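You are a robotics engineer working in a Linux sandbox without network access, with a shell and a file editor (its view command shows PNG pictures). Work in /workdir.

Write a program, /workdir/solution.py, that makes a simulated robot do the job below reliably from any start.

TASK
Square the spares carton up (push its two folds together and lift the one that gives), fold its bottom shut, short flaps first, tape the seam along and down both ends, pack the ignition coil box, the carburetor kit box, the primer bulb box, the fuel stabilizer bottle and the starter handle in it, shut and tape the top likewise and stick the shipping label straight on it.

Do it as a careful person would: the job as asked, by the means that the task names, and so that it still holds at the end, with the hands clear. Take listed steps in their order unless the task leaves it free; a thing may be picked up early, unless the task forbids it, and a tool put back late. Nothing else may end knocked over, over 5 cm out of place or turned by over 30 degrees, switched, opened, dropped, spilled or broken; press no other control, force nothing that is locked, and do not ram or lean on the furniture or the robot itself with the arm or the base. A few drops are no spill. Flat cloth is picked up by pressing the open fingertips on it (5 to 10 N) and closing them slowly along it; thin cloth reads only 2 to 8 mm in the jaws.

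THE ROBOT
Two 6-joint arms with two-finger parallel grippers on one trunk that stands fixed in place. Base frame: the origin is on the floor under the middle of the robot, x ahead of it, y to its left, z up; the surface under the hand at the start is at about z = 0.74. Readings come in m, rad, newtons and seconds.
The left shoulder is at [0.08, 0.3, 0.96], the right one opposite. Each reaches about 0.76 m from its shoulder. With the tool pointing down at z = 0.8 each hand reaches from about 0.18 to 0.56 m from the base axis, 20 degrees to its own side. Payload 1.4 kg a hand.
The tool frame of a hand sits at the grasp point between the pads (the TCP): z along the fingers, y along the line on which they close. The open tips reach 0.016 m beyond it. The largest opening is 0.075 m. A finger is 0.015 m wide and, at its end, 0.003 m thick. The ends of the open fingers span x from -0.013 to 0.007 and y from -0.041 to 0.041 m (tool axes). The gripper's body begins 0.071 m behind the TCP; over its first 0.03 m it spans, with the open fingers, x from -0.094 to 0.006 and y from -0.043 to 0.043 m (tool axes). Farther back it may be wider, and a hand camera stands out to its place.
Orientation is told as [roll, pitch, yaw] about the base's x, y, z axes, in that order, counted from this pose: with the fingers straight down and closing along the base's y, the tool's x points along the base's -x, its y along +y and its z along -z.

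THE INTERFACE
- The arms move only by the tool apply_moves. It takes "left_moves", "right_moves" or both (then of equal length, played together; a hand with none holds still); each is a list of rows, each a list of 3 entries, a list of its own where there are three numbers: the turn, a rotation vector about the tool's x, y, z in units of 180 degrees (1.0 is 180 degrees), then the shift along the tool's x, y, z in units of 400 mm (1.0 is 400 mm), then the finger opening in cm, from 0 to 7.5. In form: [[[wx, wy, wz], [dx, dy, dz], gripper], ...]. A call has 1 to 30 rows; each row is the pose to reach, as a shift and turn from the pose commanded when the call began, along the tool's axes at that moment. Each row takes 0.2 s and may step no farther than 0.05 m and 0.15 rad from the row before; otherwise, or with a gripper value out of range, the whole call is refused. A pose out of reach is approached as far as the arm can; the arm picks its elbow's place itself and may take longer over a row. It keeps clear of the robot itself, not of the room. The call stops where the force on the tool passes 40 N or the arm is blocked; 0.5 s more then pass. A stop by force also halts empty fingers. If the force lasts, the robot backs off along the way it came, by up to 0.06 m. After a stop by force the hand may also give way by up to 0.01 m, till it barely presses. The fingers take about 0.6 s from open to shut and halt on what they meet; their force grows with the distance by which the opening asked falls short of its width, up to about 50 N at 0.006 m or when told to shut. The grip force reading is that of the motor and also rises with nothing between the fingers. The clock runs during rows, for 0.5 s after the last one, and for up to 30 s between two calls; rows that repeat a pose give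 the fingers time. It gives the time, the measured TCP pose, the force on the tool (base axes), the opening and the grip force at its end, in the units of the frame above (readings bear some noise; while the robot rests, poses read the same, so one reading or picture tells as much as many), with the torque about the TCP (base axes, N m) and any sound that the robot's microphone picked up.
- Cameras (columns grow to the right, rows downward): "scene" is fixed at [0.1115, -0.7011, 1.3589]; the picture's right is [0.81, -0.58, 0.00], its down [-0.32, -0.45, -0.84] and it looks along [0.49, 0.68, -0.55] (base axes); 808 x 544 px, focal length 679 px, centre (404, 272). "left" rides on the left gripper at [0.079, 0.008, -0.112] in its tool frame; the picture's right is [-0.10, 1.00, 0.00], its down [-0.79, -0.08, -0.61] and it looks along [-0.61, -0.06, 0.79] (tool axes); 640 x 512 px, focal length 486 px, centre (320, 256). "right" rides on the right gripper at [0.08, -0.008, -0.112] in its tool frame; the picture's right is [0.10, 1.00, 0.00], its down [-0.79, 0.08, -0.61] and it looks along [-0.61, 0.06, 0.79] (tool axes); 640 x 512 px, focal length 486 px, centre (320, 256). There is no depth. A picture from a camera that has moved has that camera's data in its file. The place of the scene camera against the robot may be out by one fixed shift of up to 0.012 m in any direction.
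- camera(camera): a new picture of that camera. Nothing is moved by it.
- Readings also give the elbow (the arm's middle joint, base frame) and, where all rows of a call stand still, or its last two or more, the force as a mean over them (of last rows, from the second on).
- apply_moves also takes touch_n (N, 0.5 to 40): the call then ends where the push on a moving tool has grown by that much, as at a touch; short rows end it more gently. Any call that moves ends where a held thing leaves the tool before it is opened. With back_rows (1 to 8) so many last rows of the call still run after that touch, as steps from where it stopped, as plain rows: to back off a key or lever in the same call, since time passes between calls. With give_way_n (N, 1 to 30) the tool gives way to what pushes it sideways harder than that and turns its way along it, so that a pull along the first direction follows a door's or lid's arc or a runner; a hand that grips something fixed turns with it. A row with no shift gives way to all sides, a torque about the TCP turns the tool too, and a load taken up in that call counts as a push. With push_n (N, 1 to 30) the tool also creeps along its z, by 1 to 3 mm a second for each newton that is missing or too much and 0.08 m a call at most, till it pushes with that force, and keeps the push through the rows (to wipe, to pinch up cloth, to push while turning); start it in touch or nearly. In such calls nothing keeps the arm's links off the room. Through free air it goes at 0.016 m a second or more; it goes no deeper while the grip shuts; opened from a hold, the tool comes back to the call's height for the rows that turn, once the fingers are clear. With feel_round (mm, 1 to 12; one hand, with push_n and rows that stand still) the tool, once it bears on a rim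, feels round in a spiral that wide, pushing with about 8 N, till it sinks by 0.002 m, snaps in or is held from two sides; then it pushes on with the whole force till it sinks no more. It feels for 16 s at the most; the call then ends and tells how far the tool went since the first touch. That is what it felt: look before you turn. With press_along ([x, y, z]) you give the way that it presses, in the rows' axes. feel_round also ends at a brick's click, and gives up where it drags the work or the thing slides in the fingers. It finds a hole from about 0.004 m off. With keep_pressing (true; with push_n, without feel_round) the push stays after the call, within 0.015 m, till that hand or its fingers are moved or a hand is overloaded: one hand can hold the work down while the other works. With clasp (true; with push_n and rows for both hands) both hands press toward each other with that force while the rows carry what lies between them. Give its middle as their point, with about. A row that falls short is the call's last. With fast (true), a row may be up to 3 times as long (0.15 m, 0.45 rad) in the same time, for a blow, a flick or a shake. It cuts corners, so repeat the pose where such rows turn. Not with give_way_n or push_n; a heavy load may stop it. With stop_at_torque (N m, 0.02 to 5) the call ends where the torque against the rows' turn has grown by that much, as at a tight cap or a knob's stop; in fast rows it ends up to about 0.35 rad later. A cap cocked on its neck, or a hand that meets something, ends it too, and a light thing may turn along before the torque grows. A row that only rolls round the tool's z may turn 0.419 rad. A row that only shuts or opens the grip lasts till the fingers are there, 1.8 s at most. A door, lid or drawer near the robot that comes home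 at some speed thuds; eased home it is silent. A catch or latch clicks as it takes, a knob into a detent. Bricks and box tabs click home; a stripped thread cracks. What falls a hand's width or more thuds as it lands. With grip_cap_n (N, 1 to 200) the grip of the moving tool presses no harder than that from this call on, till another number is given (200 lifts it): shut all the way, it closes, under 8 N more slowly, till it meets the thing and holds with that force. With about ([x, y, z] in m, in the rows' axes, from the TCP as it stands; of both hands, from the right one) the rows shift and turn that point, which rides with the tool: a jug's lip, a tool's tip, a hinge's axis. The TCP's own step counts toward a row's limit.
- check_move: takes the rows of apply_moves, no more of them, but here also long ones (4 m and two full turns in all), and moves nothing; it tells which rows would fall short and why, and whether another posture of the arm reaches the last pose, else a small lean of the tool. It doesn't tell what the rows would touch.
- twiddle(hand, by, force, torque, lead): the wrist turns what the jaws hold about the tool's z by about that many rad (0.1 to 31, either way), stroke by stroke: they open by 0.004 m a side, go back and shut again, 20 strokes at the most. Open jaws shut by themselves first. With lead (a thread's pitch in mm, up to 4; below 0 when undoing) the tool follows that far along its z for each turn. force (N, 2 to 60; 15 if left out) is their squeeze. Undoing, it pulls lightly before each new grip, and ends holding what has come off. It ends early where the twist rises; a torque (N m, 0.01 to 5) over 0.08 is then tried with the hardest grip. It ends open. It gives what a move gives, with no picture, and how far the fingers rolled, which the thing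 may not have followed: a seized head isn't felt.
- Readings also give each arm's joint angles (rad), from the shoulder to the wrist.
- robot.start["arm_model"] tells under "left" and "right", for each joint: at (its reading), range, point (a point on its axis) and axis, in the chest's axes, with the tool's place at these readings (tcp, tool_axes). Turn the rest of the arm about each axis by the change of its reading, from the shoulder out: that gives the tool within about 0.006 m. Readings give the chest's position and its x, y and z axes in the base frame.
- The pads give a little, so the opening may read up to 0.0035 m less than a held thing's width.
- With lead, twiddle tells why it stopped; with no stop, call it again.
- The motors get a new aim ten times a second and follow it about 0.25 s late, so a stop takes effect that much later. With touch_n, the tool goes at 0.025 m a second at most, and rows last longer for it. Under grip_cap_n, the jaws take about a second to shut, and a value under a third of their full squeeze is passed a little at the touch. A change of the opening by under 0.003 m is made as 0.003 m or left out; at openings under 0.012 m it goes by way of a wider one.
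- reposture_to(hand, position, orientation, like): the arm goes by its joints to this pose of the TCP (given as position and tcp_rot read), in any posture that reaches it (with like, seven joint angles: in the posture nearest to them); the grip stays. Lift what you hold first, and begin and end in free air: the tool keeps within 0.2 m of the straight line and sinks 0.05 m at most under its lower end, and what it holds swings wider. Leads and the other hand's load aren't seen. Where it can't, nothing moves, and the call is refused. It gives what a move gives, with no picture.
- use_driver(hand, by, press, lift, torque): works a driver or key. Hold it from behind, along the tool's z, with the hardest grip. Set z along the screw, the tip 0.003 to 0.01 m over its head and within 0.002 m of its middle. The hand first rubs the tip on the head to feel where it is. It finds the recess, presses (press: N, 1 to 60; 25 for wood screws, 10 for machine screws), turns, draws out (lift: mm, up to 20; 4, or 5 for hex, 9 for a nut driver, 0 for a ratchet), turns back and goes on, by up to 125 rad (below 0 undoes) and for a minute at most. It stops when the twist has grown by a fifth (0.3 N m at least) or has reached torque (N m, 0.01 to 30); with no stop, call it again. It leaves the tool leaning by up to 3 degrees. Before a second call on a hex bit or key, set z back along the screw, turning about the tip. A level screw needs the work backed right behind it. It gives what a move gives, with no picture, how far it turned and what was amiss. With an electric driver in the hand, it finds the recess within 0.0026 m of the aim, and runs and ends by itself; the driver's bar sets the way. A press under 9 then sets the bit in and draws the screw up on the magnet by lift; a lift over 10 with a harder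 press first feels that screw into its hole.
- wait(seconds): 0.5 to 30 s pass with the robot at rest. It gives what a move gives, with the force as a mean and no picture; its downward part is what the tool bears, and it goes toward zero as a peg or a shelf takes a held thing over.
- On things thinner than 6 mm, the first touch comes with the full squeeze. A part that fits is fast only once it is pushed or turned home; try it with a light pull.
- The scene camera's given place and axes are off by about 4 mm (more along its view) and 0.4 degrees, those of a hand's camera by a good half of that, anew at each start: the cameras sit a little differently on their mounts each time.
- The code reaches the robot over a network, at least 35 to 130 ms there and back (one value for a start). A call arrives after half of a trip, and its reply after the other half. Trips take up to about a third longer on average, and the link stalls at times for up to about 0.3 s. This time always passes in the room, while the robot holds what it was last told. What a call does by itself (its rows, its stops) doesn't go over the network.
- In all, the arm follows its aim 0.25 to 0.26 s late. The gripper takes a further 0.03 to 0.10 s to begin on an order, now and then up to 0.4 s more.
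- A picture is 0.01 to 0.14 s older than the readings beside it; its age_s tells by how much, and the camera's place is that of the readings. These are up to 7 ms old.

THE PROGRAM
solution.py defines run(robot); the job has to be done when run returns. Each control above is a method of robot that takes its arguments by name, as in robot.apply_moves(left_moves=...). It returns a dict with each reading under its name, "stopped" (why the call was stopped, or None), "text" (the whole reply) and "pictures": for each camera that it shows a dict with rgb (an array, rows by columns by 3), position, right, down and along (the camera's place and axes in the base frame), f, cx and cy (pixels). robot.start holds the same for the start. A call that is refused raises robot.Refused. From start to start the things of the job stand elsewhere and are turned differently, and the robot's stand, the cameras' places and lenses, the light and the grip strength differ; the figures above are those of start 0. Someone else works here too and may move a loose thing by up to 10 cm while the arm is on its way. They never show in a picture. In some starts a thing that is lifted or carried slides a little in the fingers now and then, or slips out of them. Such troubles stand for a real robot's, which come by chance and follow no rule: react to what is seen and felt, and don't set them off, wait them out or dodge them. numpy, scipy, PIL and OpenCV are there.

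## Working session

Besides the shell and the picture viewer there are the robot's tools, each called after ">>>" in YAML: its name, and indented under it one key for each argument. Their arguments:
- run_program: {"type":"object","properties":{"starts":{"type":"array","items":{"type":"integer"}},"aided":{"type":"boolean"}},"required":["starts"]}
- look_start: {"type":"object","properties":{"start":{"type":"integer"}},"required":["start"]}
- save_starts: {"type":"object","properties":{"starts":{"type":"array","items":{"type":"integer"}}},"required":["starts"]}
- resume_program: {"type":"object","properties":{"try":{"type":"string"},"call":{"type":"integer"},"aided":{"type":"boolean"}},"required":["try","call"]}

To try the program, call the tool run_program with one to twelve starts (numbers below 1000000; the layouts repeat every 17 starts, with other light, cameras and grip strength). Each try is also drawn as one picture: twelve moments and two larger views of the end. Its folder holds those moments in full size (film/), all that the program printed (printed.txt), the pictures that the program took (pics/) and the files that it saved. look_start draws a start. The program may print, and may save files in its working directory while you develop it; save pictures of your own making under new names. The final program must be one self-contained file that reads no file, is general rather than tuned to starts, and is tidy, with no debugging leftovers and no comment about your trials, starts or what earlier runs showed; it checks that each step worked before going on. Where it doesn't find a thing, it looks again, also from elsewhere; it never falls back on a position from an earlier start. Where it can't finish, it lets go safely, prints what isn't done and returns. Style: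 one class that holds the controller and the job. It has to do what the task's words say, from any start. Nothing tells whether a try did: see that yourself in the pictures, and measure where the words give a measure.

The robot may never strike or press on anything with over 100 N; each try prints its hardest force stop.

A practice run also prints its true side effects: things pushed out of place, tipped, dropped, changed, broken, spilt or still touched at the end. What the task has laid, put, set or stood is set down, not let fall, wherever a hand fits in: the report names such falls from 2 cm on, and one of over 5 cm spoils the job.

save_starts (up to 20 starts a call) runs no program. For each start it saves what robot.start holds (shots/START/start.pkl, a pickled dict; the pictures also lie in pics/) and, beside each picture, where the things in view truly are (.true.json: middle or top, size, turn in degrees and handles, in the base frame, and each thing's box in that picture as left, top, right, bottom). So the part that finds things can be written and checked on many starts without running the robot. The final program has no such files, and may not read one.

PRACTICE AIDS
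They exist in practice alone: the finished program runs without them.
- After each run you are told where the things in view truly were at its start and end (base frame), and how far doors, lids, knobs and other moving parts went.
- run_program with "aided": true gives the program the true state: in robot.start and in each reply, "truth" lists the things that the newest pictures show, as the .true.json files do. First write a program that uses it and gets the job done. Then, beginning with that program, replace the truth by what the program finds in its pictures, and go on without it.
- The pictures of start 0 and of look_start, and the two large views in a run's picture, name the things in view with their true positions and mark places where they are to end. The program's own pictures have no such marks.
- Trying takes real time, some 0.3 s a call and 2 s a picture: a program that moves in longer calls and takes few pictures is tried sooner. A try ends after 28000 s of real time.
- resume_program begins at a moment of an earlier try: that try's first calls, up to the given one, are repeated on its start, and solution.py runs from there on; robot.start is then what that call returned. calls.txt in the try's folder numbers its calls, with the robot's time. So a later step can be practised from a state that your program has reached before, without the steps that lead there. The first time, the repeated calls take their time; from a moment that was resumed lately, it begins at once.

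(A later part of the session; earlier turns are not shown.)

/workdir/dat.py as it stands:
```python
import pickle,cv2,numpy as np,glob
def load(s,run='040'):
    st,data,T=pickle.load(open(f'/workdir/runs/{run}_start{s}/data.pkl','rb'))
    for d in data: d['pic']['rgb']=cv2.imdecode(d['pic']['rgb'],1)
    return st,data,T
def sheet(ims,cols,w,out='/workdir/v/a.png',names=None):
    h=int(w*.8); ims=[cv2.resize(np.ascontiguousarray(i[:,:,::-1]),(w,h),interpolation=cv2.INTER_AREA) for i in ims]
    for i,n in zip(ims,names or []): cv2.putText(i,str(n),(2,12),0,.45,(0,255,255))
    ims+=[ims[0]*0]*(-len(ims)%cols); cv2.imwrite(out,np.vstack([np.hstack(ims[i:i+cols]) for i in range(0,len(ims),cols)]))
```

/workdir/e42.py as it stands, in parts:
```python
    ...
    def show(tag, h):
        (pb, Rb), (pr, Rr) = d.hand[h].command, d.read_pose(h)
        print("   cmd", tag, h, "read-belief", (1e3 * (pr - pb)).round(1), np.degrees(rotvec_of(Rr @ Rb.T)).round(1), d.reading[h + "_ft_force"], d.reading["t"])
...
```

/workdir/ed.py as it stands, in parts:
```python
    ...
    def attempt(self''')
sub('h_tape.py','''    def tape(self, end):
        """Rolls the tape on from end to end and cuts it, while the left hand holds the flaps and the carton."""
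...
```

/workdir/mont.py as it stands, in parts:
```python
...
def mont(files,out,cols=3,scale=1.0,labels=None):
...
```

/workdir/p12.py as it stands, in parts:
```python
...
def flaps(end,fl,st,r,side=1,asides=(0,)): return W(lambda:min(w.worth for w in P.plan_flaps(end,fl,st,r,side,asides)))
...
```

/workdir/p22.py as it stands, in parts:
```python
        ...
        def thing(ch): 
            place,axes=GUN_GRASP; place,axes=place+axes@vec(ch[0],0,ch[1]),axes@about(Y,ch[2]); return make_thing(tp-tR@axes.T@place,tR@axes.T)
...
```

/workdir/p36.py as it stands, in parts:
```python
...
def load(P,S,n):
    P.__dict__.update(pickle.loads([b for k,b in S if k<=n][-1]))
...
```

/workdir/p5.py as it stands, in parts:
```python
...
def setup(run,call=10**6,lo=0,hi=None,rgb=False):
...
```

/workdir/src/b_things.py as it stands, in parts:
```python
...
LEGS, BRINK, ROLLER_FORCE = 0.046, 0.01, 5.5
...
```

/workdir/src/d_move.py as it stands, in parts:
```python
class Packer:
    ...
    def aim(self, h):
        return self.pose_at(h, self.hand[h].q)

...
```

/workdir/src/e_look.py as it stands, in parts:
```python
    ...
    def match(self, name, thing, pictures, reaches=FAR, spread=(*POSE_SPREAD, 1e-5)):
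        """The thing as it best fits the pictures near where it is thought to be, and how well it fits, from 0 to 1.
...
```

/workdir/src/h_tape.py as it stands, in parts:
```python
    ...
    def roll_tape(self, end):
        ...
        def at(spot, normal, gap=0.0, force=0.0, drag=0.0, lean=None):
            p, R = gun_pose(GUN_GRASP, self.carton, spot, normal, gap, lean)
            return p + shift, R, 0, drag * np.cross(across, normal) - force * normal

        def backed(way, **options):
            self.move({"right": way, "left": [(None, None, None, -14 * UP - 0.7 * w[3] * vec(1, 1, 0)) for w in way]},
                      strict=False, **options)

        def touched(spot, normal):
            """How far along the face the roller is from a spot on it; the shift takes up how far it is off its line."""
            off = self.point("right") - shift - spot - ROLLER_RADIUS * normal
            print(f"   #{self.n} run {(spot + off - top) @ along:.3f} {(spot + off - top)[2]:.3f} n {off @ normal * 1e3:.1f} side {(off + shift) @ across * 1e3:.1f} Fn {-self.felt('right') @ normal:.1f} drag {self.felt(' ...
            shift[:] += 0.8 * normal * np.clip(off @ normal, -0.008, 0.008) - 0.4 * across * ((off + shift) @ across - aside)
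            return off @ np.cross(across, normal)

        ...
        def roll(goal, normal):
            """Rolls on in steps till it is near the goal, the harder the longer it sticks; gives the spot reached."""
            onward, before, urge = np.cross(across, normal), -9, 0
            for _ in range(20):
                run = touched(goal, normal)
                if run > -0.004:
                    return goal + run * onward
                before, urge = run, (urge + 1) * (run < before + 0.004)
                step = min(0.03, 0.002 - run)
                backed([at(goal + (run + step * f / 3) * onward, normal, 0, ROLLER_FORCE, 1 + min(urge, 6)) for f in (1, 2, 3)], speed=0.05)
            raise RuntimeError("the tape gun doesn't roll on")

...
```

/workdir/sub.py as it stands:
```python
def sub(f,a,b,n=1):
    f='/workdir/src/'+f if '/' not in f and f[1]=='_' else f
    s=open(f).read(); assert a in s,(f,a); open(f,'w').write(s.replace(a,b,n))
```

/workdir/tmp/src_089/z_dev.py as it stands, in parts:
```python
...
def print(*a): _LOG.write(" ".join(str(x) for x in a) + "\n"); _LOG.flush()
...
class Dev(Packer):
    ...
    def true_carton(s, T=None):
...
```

```bash
cd /workdir && python3 - <<'E'
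from sub import sub
sub('h_tape.py', '''            """Rolls on in steps till it is near the goal, the harder the longer it sticks; gives the spot reached."""
            onward, before, urge = np.cross(across, normal), -9, 0
            for _ in range(20):
                run = touched(goal, normal)
                if run > -0.004:
                    return goal + run * onward
                before, urge = run, (urge + 1) * (run < before + 0.004)
                step = min(0.03, 0.002 - run)
                backed([at(goal + (run + step * f / 3) * onward, normal, 0, ROLLER_FORCE, 1 + min(urge, 6)) for f in (1, 2, 3)], speed=0.05)
''', '''            """Rolls on in steps till it is near the goal, and gives the spot reached.

            It pushes the harder the longer the roller sticks, and aims as much short as the roller ran ahead of its last aim."""
            onward, before, aimed, urge = np.cross(across, normal), -9, 9, 0
            for _ in range(20):
                run = touched(goal, normal)
                if run > -0.005:
                    return goal + run * onward
                before, urge = run, (urge + 1) * (run < before + 0.004)
                aimed = min(run + 0.03, 0.001 - np.clip(run - aimed, 0, 0.009))
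                backed([at(goal + x * onward, normal, 0, ROLLER_FORCE, 1 + min(urge, 6)) for x in np.linspace(run, aimed, 4)[1:]], speed=0.05)
''')
E
sed -n '/MARK squaring/,/MARK folding the bottom.s short/p' runs/089_start44/log.txt | grep -v " pt \|leaflet" | cut -c1-150
```

```text
MARK squaring the carton up call 236 t 412.1 cpu 59
   carry [0.39 0.  ] -90 [1. 0. 0.] 1.13
   find carton #249 -7 -8 0 mm 0.2 deg sk 88/88 0.92 211 | -7 -8 0 mm 0.2 deg sk 88/88 0.92 210
   carry [0.39 0.  ] -90 [ 0. -0. -1.] 0.48
   find carton #262 -3 -5 -1 mm 0.2 deg sk 89/89 0.85 278 | -22 1 -45 mm 0.8 deg sk 95/89 0.24 201
   plans [0.91, 0.83]
   sweep left 2 off 0.001 f -0.0 [ 0.2 -0.   0.5] slid 0.001
   sweep right -4 off 0.002 f -0.0 [ 0.4 -0.  -0.4] slid -0.001
   sweep left 15 off 0.001 f 2.6 [ 0.4 -2.4 -1. ] slid -0.000
   sweep right 10 off 0.001 f 2.2 [-0.   2.  -1.2] slid -0.001
   sweep left 25 off 0.002 f 5.7 [ 1.  -4.5 -3.8] slid -0.002
   sweep right 20 off 0.001 f 5.0 [ 0.4  4.2 -3.3] slid -0.001
   sweep left 41 off 0.003 f 6.1 [ 0.2 -4.3 -4.3] slid -0.002
   sweep right 35 off 0.001 f 5.7 [-0.1  4.8 -3.1] slid -0.001
   sweep left 65 off 0.004 f 4.7 [-0.  -1.3 -4.6] slid -0.003
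   sweep right 52 off 0.001 f 5.1 [-0.5  3.1 -4. ] slid -0.001
   sweep left 87 off 0.003 f 4.1 [ 0.3  1.  -4.2] slid -0.002
   sweep right 76 off 0.002 f 4.2 [-0.3  0.7 -4.1] slid -0.001
   sweep left 92 off 0.003 f 3.4 [ 0.1  1.2 -3.4] slid -0.002
   sweep right 95 off 0.000 f 3.1 [-0.3 -1.  -3. ] slid -0.000
== bent #275 at [0.393 0.002 0.864] x -89.5 z [ 0.  0. -1.] skew 89 bot [0 91 0 90] top [0 0 ? 0]
   find carton #282 -5 -5 -1 mm 1.0 deg sk 87/89 0.91 288 | -5 -5 -1 mm 1.7 deg sk 88/89 0.89 312
Trouble: the short flaps didn't go down
    at shut_short:1917 < attempt:2261 #282
== trouble #283 at [0.393 0.002 0.864] x -89.4 z [-0.  0. -1.] skew 89 bot [0 48 0 48] top [0 0 ? 0]
   find carton #291 -3 -7 -1 mm 0.2 deg sk 88/89 0.88 306
   plans [1.28, 0.74]
   sweep left 53 off 0.001 f 0.9 [ 0.1 -0.6 -0.7] slid -0.001
   sweep left 73 off 0.002 f 2.7 [ 0.2 -0.8 -2.6] slid -0.002
   sweep left 91 off 0.001 f 3.5 [ 0.3 -0.4 -3.5] slid -0.001
   sweep right 2 off 0.002 f -0.1 [ 0.1 -0.1 -0.4] slid -0.001
   sweep right 24 off 0.005 f 0.4 [-0.   0.2 -0.5] slid -0.005
   sweep right 45 off 0.005 f -0.6 [-0.1 -0.5  0.4] slid 0.004
   sweep right 71 off 0.006 f 1.1 [ 0.1  0.3 -1.1] slid -0.003
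== bent #304 at [0.387 0.037 0.864] x -93.3 z [-0. -0. -1.] skew 87 bot [0 48 0 115] top [0 0 0 ?]
   find carton #311 -5 -4 -1 mm 0.8 deg sk 87/87 0.83 297 | -5 -4 -1 mm 0.8 deg sk 87/87 0.83 296
Trouble: the short flaps didn't go down
    at shut_short:1917 < attempt:2261 #311
== trouble #312 at [0.398 0.043 0.864] x -96.3 z [ 0. -0. -1.] skew 87 bot [0 48 0 66] top [0 0 ? 0]
   find carton #320 -3 -6 -1 mm 0.5 deg sk 87/87 0.77 260
   carry [0.39 0.  ] -90 [ 0.  0. -1.] 1.1
   find carton #333 -5 -5 -1 mm 0.9 deg sk 91/91 0.67 291 | -5 -5 -1 mm 0.9 deg sk 91/91 0.67 292
   plans [1.25, 1.28]
   sweep left 56 off 0.002 f 0.9 [ 0.5 -0.6 -0.6] slid -0.001
   sweep left 82 off 0.006 f 1.5 [ 0.6 -0.7 -1.4] slid 0.003
   sweep left 97 off 0.006 f 2.0 [ 0.9 -0.3 -2. ] slid 0.002
   sweep right 27 off 0.003 f 0.6 [ 0.1  0.3 -0.7] slid -0.002
   sweep right 54 off 0.005 f 0.0 [-0.1 -0.2 -0.2] slid -0.000
   sweep right 76 off 0.005 f 2.7 [ 0.6  1.4 -2.4] slid 0.000
   sweep right 84 off 0.004 f 6.4 [ 1.1  2.7 -6.1] slid -0.000
   sweep right 91 off 0.003 f 7.0 [ 0.2 -0.1 -7. ] slid -0.002
== bent #347 at [0.384 0.029 0.864] x -92.9 z [ 0.  0. -1.] skew 87 bot [0 87 0 118] top [0 ? ? 0]
   find carton #354 -3 -3 -1 mm 0.7 deg sk 91/90 0.87 277 | -3 -3 -1 mm 0.7 deg sk 91/90 0.87 277
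   plans [0.25, 0.06]
   sweep left 55 off 0.002 f 0.5 [ 0.2 -0.4 -0.4] slid -0.002
   sweep right 53 off 0.003 f 0.5 [-0.1  0.  -0.6] slid -0.002
   sweep left 80 off 0.003 f 1.4 [ 0.2 -0.4 -1.3] slid 0.001
   sweep right 75 off 0.002 f 2.4 [-0.1  0.4 -2.3] slid -0.001
   sweep left 93 off 0.004 f 2.8 [ 0.6 -0.  -2.8] slid 0.000
   sweep right 91 off 0.002 f 3.4 [ 0.  -0.1 -3.4] slid -0.002
   sweep left 93 off 0.004 f 2.8 [ 0.6 -0.  -2.8] slid 0.000
   sweep right 90 off 0.002 f 3.4 [ 0.  -0.1 -3.4] slid -0.002
   sweep left 115 off 0.004 f 3.4 [ 0.9  1.1 -3.2] slid 0.000
   sweep right 109 off 0.003 f 4.1 [ 0.  -1.7 -3.7] slid -0.002
   sweep left 135 off 0.004 f 4.1 [ 1.   2.1 -3.6] slid 0.001
   sweep right 130 off 0.002 f 4.1 [-0.2 -3.  -2.8] slid -0.002
   sweep left 156 off 0.004 f 4.1 [ 1.2  3.3 -2.4] slid 0.001
   sweep right 152 off 0.002 f 3.8 [-0.4 -3.5 -1.4] slid -0.001
== bent #366 at [0.399 0.033 0.864] x -99.5 z [ 0.  0. -1.] skew 90 bot [0 146 0 156] top [0 0 1 0]
   find carton #373 -7 -5 -1 mm 0.2 deg sk 91/90 0.80 293 | -7 -5 -1 mm 0.2 deg sk 91/90 0.79 295
MARK folding the bottom's short flaps call 373 t 598.4 cpu 73
```

```bash
cd /workdir && sed -n '/    def match/,$p' src/e_look.py
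```

```text
    def match(self, name, thing, pictures, reaches=FAR, spread=(*POSE_SPREAD, 1e-5)):
        """The thing as it best fits the pictures near where it is thought to be, and how well it fits, from 0 to 1.

        The spread tells how far off its x, y, turn and height may be. The gun's handle and roll must both fit,
        since either alone looks the same when it is turned."""
        def changed(values):
            new = shifted(thing, values)
            if name != "carton":
                return altered(new, origin=new.origin + values[3] * UP)
            return altered(standing(new, skew=new.skew + values[3]), flaps=new.flaps + values[4:].reshape(2, 4))

        if name == "carton":
            loose = [1e-3 if end in thing.taped else 12 if (2 * end - 1) * thing.axes[2, 2] > 0.5 else 1 for end in (BOTTOM, TOP)]
            spread = (*POSE_SPREAD, 1 if thing.taped else 8, *np.repeat(loose, 4))
        spread, others = np.array(spread), self.obstacles(name, "unknown")
        values, share, seen = fit(lambda trial: parts_of(name, changed(trial)), 0 * spread, spread, pictures, reaches, others)
        for part in parts_of(name, changed(values)) * (name == "tape gun"):
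            _, own, points = fit(lambda _: [part], (), (), pictures, (), others)
            share = min(share, 0.25 + own * min(1, points / 20))
        return altered(changed(values), seen=seen), share * min(1, seen / 30)

    def seek(self, name, thing, pictures, reach):
        """The likeliest poses of a thing within reach of where it was."""
        face = thing.axes @ SHAPES[name][0][1] if name == "leaflet" else np.eye(3)
        bearings = np.arange(-60, 61, 10) if name == "carton" and reach < 0.5 else np.arange(0, 360, 10)
        changes = search(parts_of(name, thing), thing.origin, face, pictures, self.obstacles(name, "unknown")[1:], reach, bearings, self.random)
        return [shifted(thing, change) for change in changes]

    def find(self, name, guesses, pictures, reach=0.2):
        """The best match to one of the guesses, or, where none is good, to what lies within reach of them."""
        def likeliest():
            """A match that is tried later has to be clearly better."""
            return reduce(lambda old, new: new if new[1] > old[1] + 0.02 else old, found)

        found = [self.match(name, guess, pictures) for guess in guesses if reach < 0.5]
        for guess in guesses:
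            if not found or likeliest()[1] < (0.6 if name == "carton" else 0.7):
                found += [self.match(name, pose, pictures, (0.08, 0.05) * (name == "leaflet") + FAR)
                          for pose in self.seek(name, guess, pictures, reach)]
        found += [self.match(name, twin, pictures) for twin in twins(name, likeliest()[0])]
        self.judge(name, found)  #D
        return likeliest()

    def calibrate(self, pictures, reaches):
        """Fits the errors of the arms and cameras to the pictures of the things that are known; tells how well they fit."""
        things = {name: thing for name, thing in self.things.items() if name in LOOKS} | {"carton": self.carton}

        def build(values):
            self.arm["left"].error, self.arm["right"].error, self.scene_error = np.split(values[:36], [15, 30])
            self.place_cameras(pictures)
            return [part for (name, thing), change in zip(things.items(), values[36:].reshape(-1, 3))
                    for part in parts_of(name, shifted(thing, change))]

        now = np.r_[self.arm["left"].error, self.arm["right"].error, self.scene_error, np.zeros(3 * len(things))]
        spread = np.r_[ARM_SPREAD, ARM_SPREAD, SCENE_SPREAD, np.tile(POSE_SPREAD, len(things))]
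        values, share, _ = fit(build, now, spread, pictures, reaches, FURNITURE)
        self.things.update({name: shifted(thing, change) for (name, thing), change in zip(things.items(), values[36:].reshape(-1, 3))})
        self.carton = self.things.pop("carton")
        for h in HANDS:
            self.hand[h].q = self.posture(h)
        print("   calibrated", len(pictures), round(share, 2))  #D
        return share

    def slot_depth(self, carton, pictures):
        """How much darker the flat carton is where the slots between the flaps of its upper layer should be."""
        middle, along, _, half = walls(carton)
        spots = middle[3] - along[3] * half[3] + np.outer(np.r_[0.056:0.115:0.006, -0.056:-0.115:-0.006], carton.axes[:, 2])
        spots = spots[:, None] + np.outer(np.linspace(-0.012, 0.012, 17), along[0])
        values = np.concatenate([sample(picture.image, project(picture, spots)[0]) for picture in pictures])
        light = values[values[..., 3].min(1) == 255, :, 2]
        return np.sum(np.median(light, 1) - light.min(1))

    def learn_tints(self, pictures):
        """Takes each camera's tint from the table round the flat carton."""
        spots = (self.carton.origin + self.random.uniform(-0.27, 0.27, (3000, 3))) * vec(1, 1, 0) + TABLE * UP
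        spots = spots[np.abs(box_distance(spots, panels(self.carton)).min(1) - 0.04) < 0.025]
        self.tints = {source: table_tint([picture for picture in pictures if picture.source == source], spots)
                      for source in ("scene", *HANDS)}
        for picture in pictures:
            balance(picture, self.tints[picture.source])

    def find_flat_carton(self, pictures):
        """Finds the flat carton and, from it, roughly the errors of the arms and cameras; adds to the pictures."""
        self.carton = self.seek("carton", flat_carton(0.3, 0, 0), pictures, 0.7)[0]
        for h in HANDS:
            for _ in range(3):
                pictures += self.view(h, self.carton.origin, 0.48, pictures)
            self.park(h)
        self.calibrate(pictures, (0.05, 0.04) + FAR)
        self.carton = max((shifted(self.carton, (0, 0, a)) for a in (0, 180)), key=lambda c: self.slot_depth(c, pictures))
        if self.calibrate(pictures, FAR) < 0.65:
            raise RuntimeError("the flat carton wasn't seen well")
        self.learn_tints(pictures)

    def find_table(self, pictures):
        """Fits the table's top, from the leaflet that stands near its back edge."""
        leaflet = self.things["leaflet"]
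        guess = altered(leaflet, origin=leaflet.origin - 0.195 * leaflet.axes[:, 1])

        def top(change):
            return [(shifted(guess, change).origin, shifted(guess, change).axes, vec(0.6, 0.345, 0.0005))]

        change, share, seen = fit(lambda trial: [(top(trial), "bare")], ZERO, vec(0.04, 0.04, 8), pictures,
                           (0.12, 0.08, 0.05, 0.03, 0.02), self.obstacles()[1:])
        print("   table", change, round(share, 2), seen)  #D
        self.table = top(change)[0]

    def survey(self):
        """Finds all things, and from them the errors of the arms and cameras. The hands stay high till all is known."""
        self.things, self.carton, self.tints = {"unknown": make_thing(ZERO, np.eye(3))}, None, {}
        for h in HANDS:
            self.park(h)
        pictures = [self.photo("scene")]
        for bearings, reaches in (((25, -10, -45), (0.3, 0.55)), ((60, 100, 135), (0.3, 0.5)), ((80, 45, 5, -30), (0.42, 0.65))):
            for h in HANDS:
                for bearing, reach in product(bearings, reaches):
                    pictures += self.view(h, COLUMN * vec(1, SIDE[h], 1) + reach * level(SIDE[h] * bearing) + TABLE * UP, 0.52)
                self.park(h)
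            if self.carton is None:
                self.find_flat_carton(pictures)
            for least in (0.5, 0.38):
                for name in [name for name in ON_TABLE if name not in self.things]:
                    thing, share = self.find(name, [make_thing(vec(0.3, 0, TABLE), np.eye(3))], pictures, 0.7)
                    if share > least:
                        self.things[name] = thing
                self.calibrate(pictures, FAR)
            missing = [name for name in ON_TABLE if name not in self.things]
            if not missing:
                break
        else:
            raise RuntimeError("not found: " + ", ".join(missing))
        del self.things["unknown"]
        self.find_table(pictures)
        for h, names in (("left", list(SPARES)[:3]), ("right", ("tape gun", "label feeder"))):
            for distance in (0.26, 0.33, 0.26, 0.33):
                pictures += self.view(h, self.carton.origin, distance, pictures)
            for name in names:
                pictures += self.view(h, self.things[name].origin, 0.26, pictures)
            self.park(h)
        self.calibrate(pictures, NEAR)
        if self.match("carton", self.carton, pictures, ())[1] < 0.7:
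            raise RuntimeError("the carton has moved while it was being looked at")

    def see_carton(self):
        """Looks where the carton is and in which of the states that it may be in, and at what lies round it; gives the pictures."""
        pictures = []
        for tips in ((), (), (90, 180, 270)):
            for h in HANDS:
                if not self.hand[h].load:
                    pictures += self.view(h, self.carton.origin, 0.44, pictures)
            pictures.append(self.photo("scene"))
            tipped = [standing(self.carton, axes=self.carton.axes @ about(X, tip)) for tip in tips if self.carton.skew > 75]
            carton, share = self.find("carton", [self.carton, *self.maybe, *tipped], pictures)
            if share > 0.55:
                self.carton, self.maybe = carton, []
                break
        else:
            raise RuntimeError("the carton isn't seen as it should be")
        for name, thing in self.things.items():
            there, share = self.match(name, thing, pictures, ())
            if there.seen > 25 and share < 0.25 and not self.packed(name):
                there, share = self.find(name, [thing], pictures)
                self.things[name] = there if share > 0.7 else thing
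        return pictures

    def check_carton(self):
        """Makes sure, just before it is touched, that the carton is still where it was."""
        pictures = self.photos()
        if any(self.match("carton", self.carton, pictures, reaches)[1] < least for reaches, least in (((), 0.3), (NEAR, 0.4))):
            carton, share = self.find("carton", [self.carton], pictures)
            if share > 0.5 and np.ptp([walls(carton)[0], walls(self.carton)[0]], axis=0).max() > 0.012:
                self.carton = carton
                raise RuntimeError("the carton has been moved")

    def see(self, name, h):
        """Looks where a thing is on the table and on which of its sides it lies, from as many places as it takes."""
        old, pictures = self.things[name], []
        ways = [old.axes] + [about(axis, angle) for axis, angle in ((X, 0), (X, -90), (Y, -90))] * (name in SPARES)
        guesses = [lying(name, old.origin, axes) for axes in ways]
        for distance, count, reach, least in ((0.3, 1, 0.2, 0.7), (0.42, 4, 0.2, 0.85), (0.3, 4, 0.2, 0.45), (0.5, 4, 0.7, 0.5)):
            target = old.origin if distance > 0.3 or not pictures or share < 0.35 else thing.origin
            pictures += self.view(h, vec(*target[:2], TABLE), distance, pictures) + [self.photo("scene")]
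            thing, share = self.find(name, guesses[:count], pictures, reach)
            if share > least - 0.02 * self.failures and self.on_table(thing.origin) > -0.02:
                self.things[name] = thing
                return thing
        raise RuntimeError(f"the {name} isn't to be seen")

    def approach(self, h, name, grasp, grip):
        """Takes a hand to a pose that is given in a thing's axes, and makes sure from there where the thing lies."""
        old = self.things[name]
        self.travel(h, *gripping(old, grasp), grip)
        pictures = [self.photo(h)]
        (thing, share), *others = [self.match(name, pose, pictures, spread=(0.008, 0.008, 8, 0.006)) for pose in [old] + twins(name, old)]
        print("   approach", name[:7], self.off(name, old), "->", self.off(name, thing), "dz %.0f" % (1e3 * (thing.origin[2] - TABLE)), round(share, 2), thing.seen, [round(o[1], 2) for o in others])  #D
        if share > max([0.6] + [other - 0.15 for _, other in others]) and apart(thing, old) < 0.015:
            self.things[name] = thing
            return
        self.doubts[name] += 1
        if apart(self.see(name, h), old) > 0.015:
            raise RuntimeError(f"the {name} wasn't where it had been")
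        self.travel(h, *gripping(self.things[name], grasp), grip)

    def see_held(self, h):
        """Looks how far a spare sits off its planned place between the fingers."""
        name, (place, axes) = self.hand[h].load, self.hand[h].grasp

        def grasp(change):
            return place + axes @ vec(change[0], 0, change[1]), axes @ about(Y, change[2])

        if name in SPARES:
            change, share, _ = fit(lambda trial: parts_of(name, self.held_thing(h, grasp(trial))), ZERO, vec(0.008, 0.005, 6),
                                   [self.photo(h, held=False)], NEAR, FURNITURE)
            print("   held", name[:7], f"#{self.n}", change, round(share, 2))  #D
            if share > 0.8:
                self.hold(h, name, grasp(0.7 * change[0] * X))
```

```bash
cd /workdir && python3 - <<'E'
from p5 import *
P,pics=setup('089_start44',282,lo=276,rgb=True)
print([ (p.n,p.source) for p in pics])
c=P.true_carton(); print(P.show(c)); print(P.show(P.carton), [P.show(m) for m in P.maybe])
for g in [P.carton,*P.maybe]:
    t,s=P.match('carton',g,pics); print(g.flaps[0].round(), '->', t.flaps[0].round(), round(s,3), t.seen, round(s*t.seen))
import mont
mont.mont([np.ascontiguousarray(p.rgb[:,:,::-1]) for p in pics],'v/a.png',3,.7,[str(p.n) for p in pics])
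E
sed -n '/^def fit/,/^def search/p' src/c_see.py
```

```text
[(279, 'left'), (281, 'right'), (282, 'scene')]
at [0.393 0.002 0.864] x -89.4 z [-0.  0. -1.] skew 89 bot [0 48 0 48] top [0 0 ? 0]
at [ 0.39  -0.     0.863] x -89.7 z [ 0.  0. -1.] skew 89 bot [1 54 1 53] top [0 0 1 0] ['at [ 0.39  -0.     0.863] x -89.7 z [ 0.  0. -1.] skew 89 bot [1 54 1 1] top [0 0 1 0]', 'at [ 0.39  -0.     0.863] x -89.7 z [ 0.  0. -1.] skew 89 bot [1 -3 1 53] top [0 0 1 0]', 'at [ 0.39  -0.     0.863] x -89.7 z [ 0.  0. -1.] skew 89 bot [1 -3 1 1] top [0 0 1 0]']
[ 1. 55.  1. 53.] -> [ 2. 56.  0. 55.] 0.891 312 278
[ 1. 55.  1.  1.] -> [ 4. 55.  1.  1.] 0.841 289 243
[ 1. -4.  1. 53.] -> [ 1.  0.  2. 54.] 0.913 288 263
[ 1. -4.  1.  1.] -> [2. 1. 2. 1.] 0.852 271 231
def fit(build, guess, spread, pictures, reaches, others, expected=0):
    """Fits a model to the edges in pictures. build(values) gives its parts and may move the cameras.

    Gives the values, the share of the outline in sight that lies on an edge, and that outline's length in points."""
    values = np.array(guess, float)
    for reach in (*reaches, None):
        matches, good, seen = [], 0, 0
        for (k, (boxes, colours)), picture in product(enumerate(build(values)), pictures):
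            which, places, pixels, normals = outline(picture, boxes, others)
            if len(which):
                scale = picture.focal / max(norm(boxes[0][0] - picture.eye), 0.15)
                far = max(3, round((reach or 0.006) * scale))
                offsets, visible = find_edges(picture, colours, pixels, normals, far)
                ok = ~np.isnan(offsets)
                good, seen = good + (visible & (np.abs(offsets) < max(2, 0.003 * scale))).sum(), seen + visible.sum()
                targets = (pixels * normals).sum(1) + offsets
                matches.append((k, picture, which[ok], places[ok], normals[ok], targets[ok], np.full(ok.sum(), far / 4)))
        if reach is None or not matches:
            return values, good / max(seen, 1), seen

        def misses(trial):
            parts = build(trial)
            return np.concatenate([(project(picture, box_points(parts[k][0], which, places))[0] * normals).sum(1) - targets
                                   for k, picture, which, places, normals, targets, _ in matches])

        miss, scales = misses(values), np.concatenate([match[-1] for match in matches])
        slopes = np.stack([misses(values + 1e-3 * step) - miss for step in np.diag(spread)], 1) * 1e3
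        change = np.zeros(len(values))
        for _ in range(8):
            weighted = slopes.T / (1 + ((miss + slopes @ change) / scales) ** 2) / np.maximum(2 * scales, 3) ** 2
            change = -np.linalg.solve(weighted @ slopes + np.eye(len(values)), weighted @ miss + (values - expected) / spread)
        values = values + change * spread


def search(parts, middle, face, pictures, others, reach, bearings, random):
```

View /workdir/v/a.png

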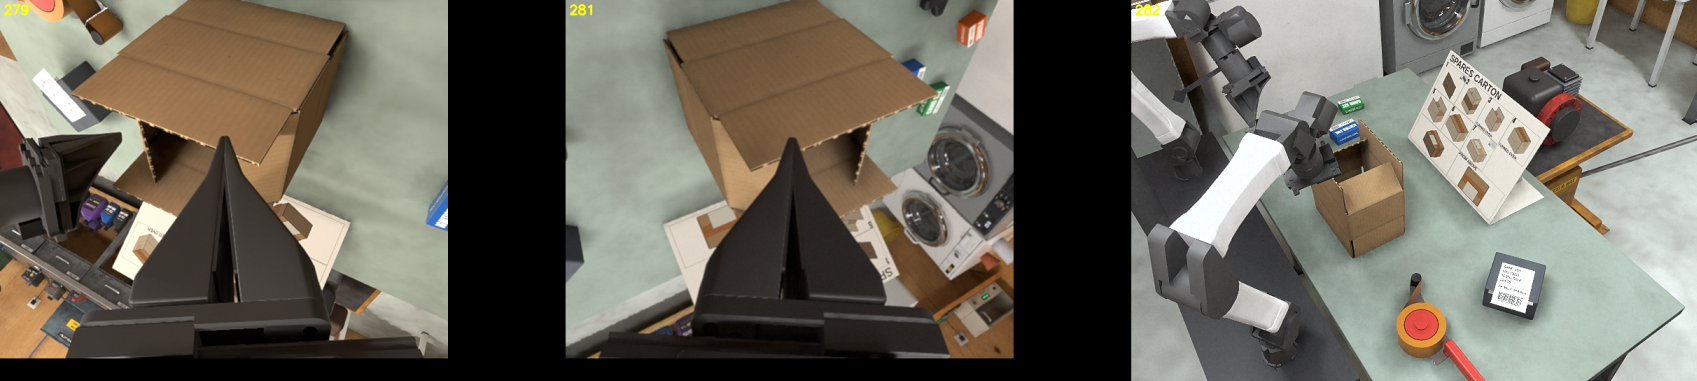

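```bash
cd /workdir && cat > p40.py <<'E'
from p5 import *
import re, glob
out=[]
for f in sorted(glob.glob(f'runs/{sys.argv[1]}_*/log.txt')):
    run=f.split('/')[1]
    for m in re.finditer(r"== bent #(\d+)[^=]*?find carton #(\d+)",open(f).read()):
        a,n=int(m[1]),int(m[2])
        try: P,pics=setup(run,n,lo=a+1)
        except Exception as e: continue
        c=P.true_carton()
        if c is None or len(P.maybe)!=3: continue
        H=[P.carton,*P.maybe]; R=[P.match('carton',g,pics) for g in H]
        # true flaps in the believed frame
        tf=c.flaps if c.axes[:,0]@P.carton.axes[:,0]>0 else np.roll(c.flaps,2,1)
        diff=np.abs(H[0].flaps-H[3].flaps)>5
        err=[np.abs(t.flaps-tf)[diff].max() if diff.any() else 0 for t,_ in R]
        out.append((run,n,err,[s for _,s in R],[t.seen for t,_ in R],tf[diff]))
pickle.dump(out,open(f'tmp/flaps_{sys.argv[1]}.pkl','wb'))
E
(python3 p40.py 089 & python3 p40.py 084; wait) 2>&1 | tail -5
cat > p41.py <<'E'
import pickle,numpy as np,glob
from functools import reduce
D=[d for f in sorted(glob.glob('tmp/flaps_*.pkl')) for d in pickle.load(open(f,'rb'))]
print(len(D),'cases;',sum(np.argmin(d[2])!=0 and d[2][0]>20 for d in D),'with the first guess wrong')
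def pick(sh,seen,m,lam,mm):
    k=0
    for j in range(1,4):
        net=lambda i:seen[i]*(sh[i]-lam*(1-sh[i]))
        if sh[j]>sh[k]+m and (lam<0 or net(j)>net(k)+mm): k=j
    return k
for m,lam,mm in ((.02,-1,0),(.02,1,0),(.0,1,0),(-1,1,0),(-1,1,10),(-1,2,10),(.01,2,5),(.04,-1,0)):
    print(m,lam,mm,[(d[0][:3]+d[0][9:],d[1]) for d in D if d[2][pick(d[3],d[4],m,lam,mm)]>max(20,min(d[2])+10)])
for d in D:
    if np.argmin(d[2])!=0 and d[2][0]>20: print(d[0],d[1],np.round(d[2]),np.round(d[3],2),d[4],d[5])
E
python3 p41.py
```

```text
0 cases; 0 with the first guess wrong
0.02 -1 0 []
0.02 1 0 []
0.0 1 0 []
-1 1 0 []
-1 1 10 []
-1 2 10 []
0.01 2 5 []
0.04 -1 0 []
```

```bash
cd /workdir && cat p5.py; ls -la tmp/flaps*; python3 - <<'E'
import re
print(re.findall(r"== bent #(\d+)[^=]*?find carton #(\d+)",open('/workdir/runs/089_start44/log.txt').read()))
E
```

```text
"""offline harness on pics.pkl / states.pkl"""
import glob,sys,time,os,pickle
os.chdir('/workdir')
from dat import sheet
exec(''.join(open(f).read() for f in sorted(glob.glob('/workdir/src/[a-z]_*.py'))))
class Rob:
    rows=0; Refused=Exception
def records(run):
    f=open(f'/workdir/runs/{run}/pics.pkl','rb'); yield pickle.load(f)
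    try:
        while True: yield pickle.load(f)
    except EOFError: pass
def setup(run,call=10**6,lo=0,hi=None,rgb=False):
    it=records(run); r=Rob(); r.start=next(it); os.makedirs('tmp/p',exist_ok=True); os.chdir('tmp/p'); P=Dev(r,state=(run,call)); os.chdir('/workdir'); pics=[]
    P.save=lambda:0
    for d in it:
        if not lo<=d['n']<=(hi or call): continue
        p=SimpleNamespace(**d); im=cv2.imdecode(p.png,1)
        hid=shadow(p,p.cover); hid[410:]|=p.source in HANDS; p.image=develop(im,hid); pics.append(p)
        if rgb: p.rgb=im
        del p.png
    P.place_cameras(pics)
    if run<'072' and pics: P.learn_tints(pics)
    else:
        for p in pics: balance(p,P.tints[p.source])
    return P,pics
def draw(P,p,name,thing,size=None,mag=1):
    im=cv2.resize(p.rgb,None,fx=mag,fy=mag,interpolation=cv2.INTER_CUBIC); U=[]
    for b,c in parts_of(name,thing):
        w,pl,px,nm=outline(p,b,P.obstacles(name,'unknown'))
        if not len(w): continue
        sc=p.focal/max(norm(b[0][0]-p.eye),.15); off,vis=find_edges(p,c,px,nm,max(3,round(.006*sc))); U+=list(px[vis])
        for u,o,v in zip(px,off,vis):
            if v: cv2.circle(im,tuple((u*mag*16-8).astype(int)),24,(0,255,0) if abs(o)<max(2,.003*sc) else (255,0,255),-1,cv2.LINE_AA,4)
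    if len(U)<8: return None
    if size is None: return im
    c=(np.min(U,0)+np.max(U,0))/2*mag; s=int(max(np.ptp(U,axis=0).max()*1.3,size)*mag)
    return cv2.getRectSubPix(im,(int(s*1.25),s),tuple(c))
-rw-r--r-- 1 agent agent 5 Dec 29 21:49 tmp/flaps_084.pkl
-rw-r--r-- 1 agent agent 5 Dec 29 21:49 tmp/flaps_089.pkl
[]
```

```bash
cd /workdir && sed -i 's/\[^=\]\*?find carton #(\\d+)",open(f).read())/.*?find carton #(\\d+)",open(f).read(),re.S)/' p40.py && (python3 p40.py 089 & python3 p40.py 084; wait) 2>&1 | tail -5; python3 p41.py
```

```text
23 cases; 2 with the first guess wrong
0.02 -1 0 [('08944', 282)]
0.02 1 0 []
0.0 1 0 []
-1 1 0 []
-1 1 10 []
-1 2 10 []
0.01 2 5 []
0.04 -1 0 []
084_start38 300 [39. 66. 11.  1.] [0.45 0.72 0.79 0.85] [np.int64(302), np.int64(278), np.int64(282), np.int64(288)] [ 7.3 49.8]
084_start45 294 [25. 31.  1.  0.] [0.68 0.44 0.89 0.9 ] [np.int64(357), np.int64(357), np.int64(339), np.int64(339)] [ 7.4 49. ]
```

```bash
cd /workdir && python3 - <<'E'
from sub import sub
sub('e_look.py', '''        def likeliest():
            """A match that is tried later has to be clearly better."""
            return reduce(lambda old, new: new if new[1] > old[1] + 0.02 else old, found)
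''', '''        def better(old, new):
            """A match that is tried later has to be clearly better, and for the carton not just by showing less of it."""
            old_worth, new_worth = ((2 * share - 1) * thing.seen for thing, share in (old, new))
            return new if new[1] > old[1] + 0.02 and (name != "carton" or new_worth > old_worth) else old

        def likeliest():
            return reduce(better, found)
''')
E
grep -n "" runs/089_start56/log.txt | sed -n '/MARK finding/,/MARK squaring/p' | cut -d: -f2- | grep -v "approach\|   held\|   grip" | cut -c1-170 | tail -32; echo; grep -n "primer" runs/089_start56/log.txt | cut -c1-170; cat src/f_square.py
```

```text
  #146 t=302.4 r pt [ 0.372 -0.067  0.75 ] e [ 2.  -7.1  1.3] deg [-1.9 -0.6  0.6] F [-1.8, -2.3, 5.5] w 0.0 44.8
  #146 t=302.4 l pt [0.356 0.111 0.75 ] e [ 5.7 -8.2  1.4] deg [-2.2 -0.1  1.5] F [2.1, -3.9, 8.7] w 0.0 15.2
   find carton #152 -16 -5 1 mm -0.3 deg sk 3/2 0.98 235 | -16 -5 1 mm -0.3 deg sk 3/2 0.98 235
   find primer  #152 -158 -127 mm -18.3 deg 0.37 41 | -158 -127 mm -17.1 deg 0.37 41
   drag plan carton [0. 0. 0.] [0. 0. 0.] -0.66
   astray []
  STOP 164 ['stopped in row 7 (left hand): the force on the tool passed its limit at 40 N (the readings are from after the stop); the commanded pose is now the measured o
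Trouble: stopped in row 7 (left hand): the force on the tool passed its limit at 40 N (the readings are from after the stop); the commanded pose is now the measured one
    at move:846 < square:1667 < square_up:1702 < attempt:2261 #164
== trouble #165 at [0.372 0.032 0.746] x -82.6 z [ 0.99  0.13 -0.  ] skew 2 bot [0 0 0 0] top [? ? ? 0]
   find carton #173 -17 -4 0 mm 0.2 deg sk 2/2 0.98 235 | -17 -4 0 mm 0.2 deg sk 2/2 0.98 233
   drag plan carton [0. 0. 0.] [0. 0. 0.] -0.55
   astray []
  #185 t=348.3 l pt [0.329 0.224 0.74 ] e [-4.  15.4 -0.4] deg [2.6 1.2 1.5] F [-2.6, 12.0, 13.5] w 0.0003 1.6
  #185 t=348.3 r pt [ 0.376 -0.142  0.746] e [-0.2 -1.2  1.6] deg [-0.1  0.1  0.1] F [-0.4, -0.9, -0.6] w 0.0 44.5
   lift 2: r 0.1391 skew 4 [-2.3 16.9 -2. ] [-1.1 -5.2  1. ]
   lift 10: r 0.1399 skew 13 [-2.2 16.8 -2.8] [-1.1 -5.1  0.9]
   lift 25: r 0.1425 skew 29 [-2.7 14.7 -6.2] [-0.9 -4.3  0.7]
   lift 45: r 0.1458 skew 48 [-2.8  9.6 -7.8] [-1.9 -3.9  0.2]
   lift 70: r 0.1497 skew 70 [-2.6  5.9 -7.8] [-0.8 -1.9 -0.1]
   lift 100: r 0.1563 skew 95 [ -3.4   3.9 -17. ] [-1.5  0.7 -0.4]
== handover #193 at [0.357 0.13  0.82 ] x -83.3 z [0.99 0.12 0.02] skew 97 bot [1 0 0 0] top [? 0 0 0]
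  #193 t=363.9 l pt [0.329 0.225 0.74 ] e [-1.5  0.7 -0.4] deg [0.  0.4 0.2] F [-1.1, -2.9, 2.9] w 0.0 0.0
  #193 t=363.9 r pt [0.355 0.032 0.895] e [20.8 -5.5  5. ] deg [-1.5 -4.8 -1.5] F [2.2, -0.9, 9.1] w 0.0 44.5
== alone #197 at [0.358 0.133 0.818] x -83.3 z [ 0.99  0.12 -0.  ] skew 98 bot [1 0 0 0] top [? 0 0 0]
  #197 t=371.1 l pt [0.322 0.151 0.895] e [1.6 0.6 2.2] deg [-0.1 -0.5  0.4] F [-0.3, 0.2, 12.7] w 0.0 0.0
  #197 t=371.1 r pt [0.357 0.036 0.894] e [23.  -1.8  4.2] deg [-1.2 -5.9 -1.3] F [1.5, 1.2, 8.9] w 0.0 43.9
== over #199 at [0.351 0.166 0.817] x -80.4 z [0.99 0.17 0.  ] skew 134 bot [1 0 0 0] top [0 0 0 0]
  #199 t=375.9 l pt [0.302 0.242 0.825] e [-8.   8.3 -9.5] deg [1.8 2.  0.2] F [-0.5, 0.4, 0.9] w 0.0 0.0
  #199 t=375.9 r pt [0.34  0.021 0.91 ] e [ 4.  -1.8  2.5] deg [-0.2 -0.6 -0.4] F [1.1, 2.2, 0.6] w 0.0 44.4
   find carton #206 -13 -5 -0 mm -0.9 deg sk 87/87 0.93 243 | -13 -5 -0 mm -0.9 deg sk 87/87 0.92 243
MARK squaring the carton up call 206 t 391.4 cpu 61

7:   find primer  #47 -15 -6 mm -0.7 deg 0.67 152 | -15 -6 mm -2.9 deg 0.65 153
53:   find primer  #152 -158 -127 mm -18.3 deg 0.37 41 | -158 -127 mm -17.1 deg 0.37 41
206:   find primer  #434 -242 -221 mm 63.3 deg 0.70 28 | -247 -228 mm -30.9 deg 0.70 25
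269:   move plan primer  left 180.0 180.0 -10.0 0.0 -17.0 0.0 0.98
270:   approach primer  -3 -207 mm 36.8 deg -> -3 -207 mm 36.8 deg dz -0 0.0 62 [np.float64(0.0), np.float64(0.0)]
271:   find primer  #584 -33 -30 mm 65.7 deg 0.07 18 | -35 -29 mm -24.0 deg 0.03 16
272:   find primer  #587 -26 -34 mm -10.1 deg 0.30 24 | -29 -22 mm 67.9 deg 0.30 9
273:   find primer  #590 -12 -8 mm -33.2 deg 0.47 30 | -19 -1 mm -74.6 deg 0.43 15
274:Trouble: the primer bulb box wasn't where it had been
278:   approach primer  -12 -8 mm -33.2 deg -> -14 -0 mm -37.2 deg dz 20 0.41 34 []
279:   find primer  #605 -11 21 mm -1.2 deg 0.49 47 | -16 -11 mm 3.4 deg 0.48 48
280:   find primer  #609 -16 -4 mm 1.0 deg 0.91 75 | -16 -4 mm 0.9 deg 0.91 75
281:Trouble: the primer bulb box wasn't where it had been
285:   move plan primer  left 180.0 180.0 -5.0 0.0 -17.0 0.0 1.0
286:   approach primer  -16 -4 mm 1.0 deg -> -10 -7 mm -0.9 deg dz 2 1.0 62 [np.float64(0.45), np.float64(1.0)]
287:   grip primer  0.0393 9.0
288:   held primer  #632 [ 0.0016 -0.0023 -0.3204] 0.97
289:   held primer  #634 [ 0.0008 -0.0024 -0.4792] 0.31
296:MARK packing the primer bulb box call 658 t 1056.5 cpu 99

    # ------------------------------------------------------------ squaring the carton up

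    @staticmethod
    def fold_pose(carton, h, skew, gap=0.0, rise=0.0, push=ZERO):
        """The pose in which a hand's shut tips bear with their leading corner on its fold of the lying carton."""
        along = level(heading(carton.axes[:, 0]))
        tip = walls(carton)[0][0] * vec(1, 1, 0) + (TABLE + rise) * UP
        tip = tip - SIDE[h] * (LENGTH / 2 + 0.003 + gap) * along
        if h == "right":
            tip = tip + WIDTH * (along * cos(skew) + UP * sin(skew)) + 0.0015 * UP
        lean = 66 if h == "right" else np.interp(skew, [45, 95], [60, 50])
        R = frame(SIDE[h] * along * cos(lean) - UP * sin(lean), np.cross(along, UP))
        return tip - R @ TIP, R, 0, push

    @staticmethod
    def top_pose(carton, skew, gap=0.0, force=0.0):
        """The pose in which the left hand's shut tips press on the upper wall of the lying carton."""
        along = level(heading(carton.axes[:, 0]))
        R = frame(along * cos(70) - UP * sin(70), np.cross(along, UP))
        return touching(walls(opened(carton, skew))[0][2] + (CARD / 2 + gap) * UP, UP, R), R, 0, -force * UP

    def square_worth(self, carton):
        boxes, worths = self.obstacles("carton", *SPARES)[1:], []
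        for h in HANDS:
            poses = [self.fold_pose(carton, h, *stage) for stage in ((0, 0.015), (0, 0.035, 0.05), (45,), (103,), (103, 0.03, 0.03))]
            p, R, _, _ = zip(*poses + [self.top_pose(carton, *stage) for stage in ((90, 0.03), (145,))] * (h == "left"))
            worths += [self.ease(h, np.array(p), np.array(R), 0, boxes).min(), 20 * (self.on_table(p[0]) - 0.02)]
        return min(worths)

    def square(self, rise, force):
        """Pushes the folds together, lifts the right one, and bends the walls past square so that they stay."""
        carton, off = self.carton, {h: np.zeros(3) for h in HANDS}
        along = level(heading(carton.axes[:, 0]))
        across, skew = np.cross(UP, along), carton.skew if carton.skew > 8 else 2

        def at(h, *args, **options):
            p, *rest = self.fold_pose(carton, h, *args, **options)
            return p + off[h], *rest

        def miss(h, skew):
            p, R = at(h, skew)[:2]
            return self.point(h) - p - R @ TIP

        def lift(skews, speed):
            """Takes the right fold along its arc, and tells whether it has come along."""
            ways = {"left": [], "right": []}
            for skew in skews:
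                wall = along * cos(skew) + UP * sin(skew)
                push = np.interp(skew, [2, 12], [0, 2]) * np.cross(wall, across) - wall * np.interp(skew, [20, 70, 100], [force, 10, 14])
                ways["left"].append(at("left", skew, push=-along * (push @ along) - 4 * UP))
                ways["right"].append(at("right", skew, push=push))
            self.move(ways, speed=speed)
            spot = WIDTH * wall + miss("right", skew) - along * (miss("left", 0) @ along)
            off["right"] -= 0.3 * across * (spot @ across)
            print("   lift %d: r %.4f skew %.0f" % (skew, norm(spot), np.degrees(np.arctan2(spot[2], spot @ along))), self.felt("right").round(1), (1e3 * miss("left", 0)).round(1))  #D
            return abs(np.hypot(spot @ along, spot[2]) - WIDTH) < 0.011

        self.reach({h: [at(h, skew, 0.015, 0.03)] for h in HANDS})
        self.maybe = [opened(carton, angle) for angle in (2, 22, 45, 87)]
        self.move({h: [at(h, skew, 0.014, 0.004)] for h in HANDS}, speed=0.06)
        self.move({h: [at(h, skew, 0.014, -0.005 * (h == "right"), -4 * UP * (h == "left" or skew < 8))] for h in HANDS}, speed=0.03, hold=2)
        if skew < 8:
            off["right"][2] = miss("right", 0)[2] + rise - WIDTH * sin(skew)
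        self.move({"left": [at("left", 0, 0.004, push=along - 4 * UP)], "right": [at("right", skew, 0.008)]}, speed=0.03, hold=1)
        self.settle("right", within=0.001)
        self.move({"left": [at("left", 0, push=4 * along - 4 * UP)], "right": [at("right", skew, -0.014)]}, speed=0.02, hold=1)
        self.rep()  #D
        for h in HANDS:
            off[h] += along * (miss(h, skew) @ along)
        steps = [([skew], 0.02)] + [(np.arange(max(a, skew), b + 1, 5), speed) for a, b, speed in (
            (5, 10, 0.015), (15, 25, 0.03), (30, 45, 0.05), (50, 70, 0.06), (75, 100, 0.05)) if b > skew]
        if abs((off["right"] - off["left"]) @ along) < 0.016 and all(lift(*step) for step in steps):
            off["right"][2] = 0.002
            self.move({"right": [at("right", 103, push=-14 * UP)]}, speed=0.05, hold=1)
            self.trace("handover")  #D
            self.move({"left": [at("left", 100, 0.02, 0.018), at("left", 100, 0.045, 0.05)]})
            self.carton = opened(shifted(carton, off["right"] * vec(1, 1, 0)), 103.0)
            self.bend_over()
        else:
            self.move({h: [(None, None, None, ZERO), (self.aim(h)[0] - 0.03 * SIDE[h] * along + 0.02 * UP,)] for h in HANDS}, speed=0.05)

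    def bend_over(self):
        """The left hand takes the leaning walls over from the right one, and presses them on till they stay square."""
        carton = self.carton
        self.travel("left", *self.top_pose(carton, 103, 0.025)[:3])
        self.move({"left": [self.top_pose(carton, 103), self.top_pose(carton, 105, 0, 10)]}, speed=0.05)
        self.trace("alone")  #D
        forces = np.interp(range(110, 146, 5), [110, 130], [13, 6])
        self.move({"left": [self.top_pose(carton, skew, 0, force) for skew, force in zip(range(110, 146, 5), forces)],
                   "right": [(*self.pose("right"), 0, ZERO), self.fold_pose(carton, "right", 103, 0.015, 0.02)]}, speed=0.05)
        self.trace("over")  #D
        self.wait(2)
        self.move({"left": [self.top_pose(carton, skew, 0, 2) for skew in range(140, 94, -5)] + [self.top_pose(carton, 90, 0.03)]}, speed=0.05)
        self.carton = opened(carton, 87.0)

    def square_up(self):
        for rise, force in ((0.0065, 18), (0.0045, 19), (0.0075, 20), (0.002, 20)) * 2:
            if self.carton.skew > 75:
                return
            self.arrange()
            self.square(rise, force)
            self.see_carton()
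        raise RuntimeError("the carton doesn't open")
```

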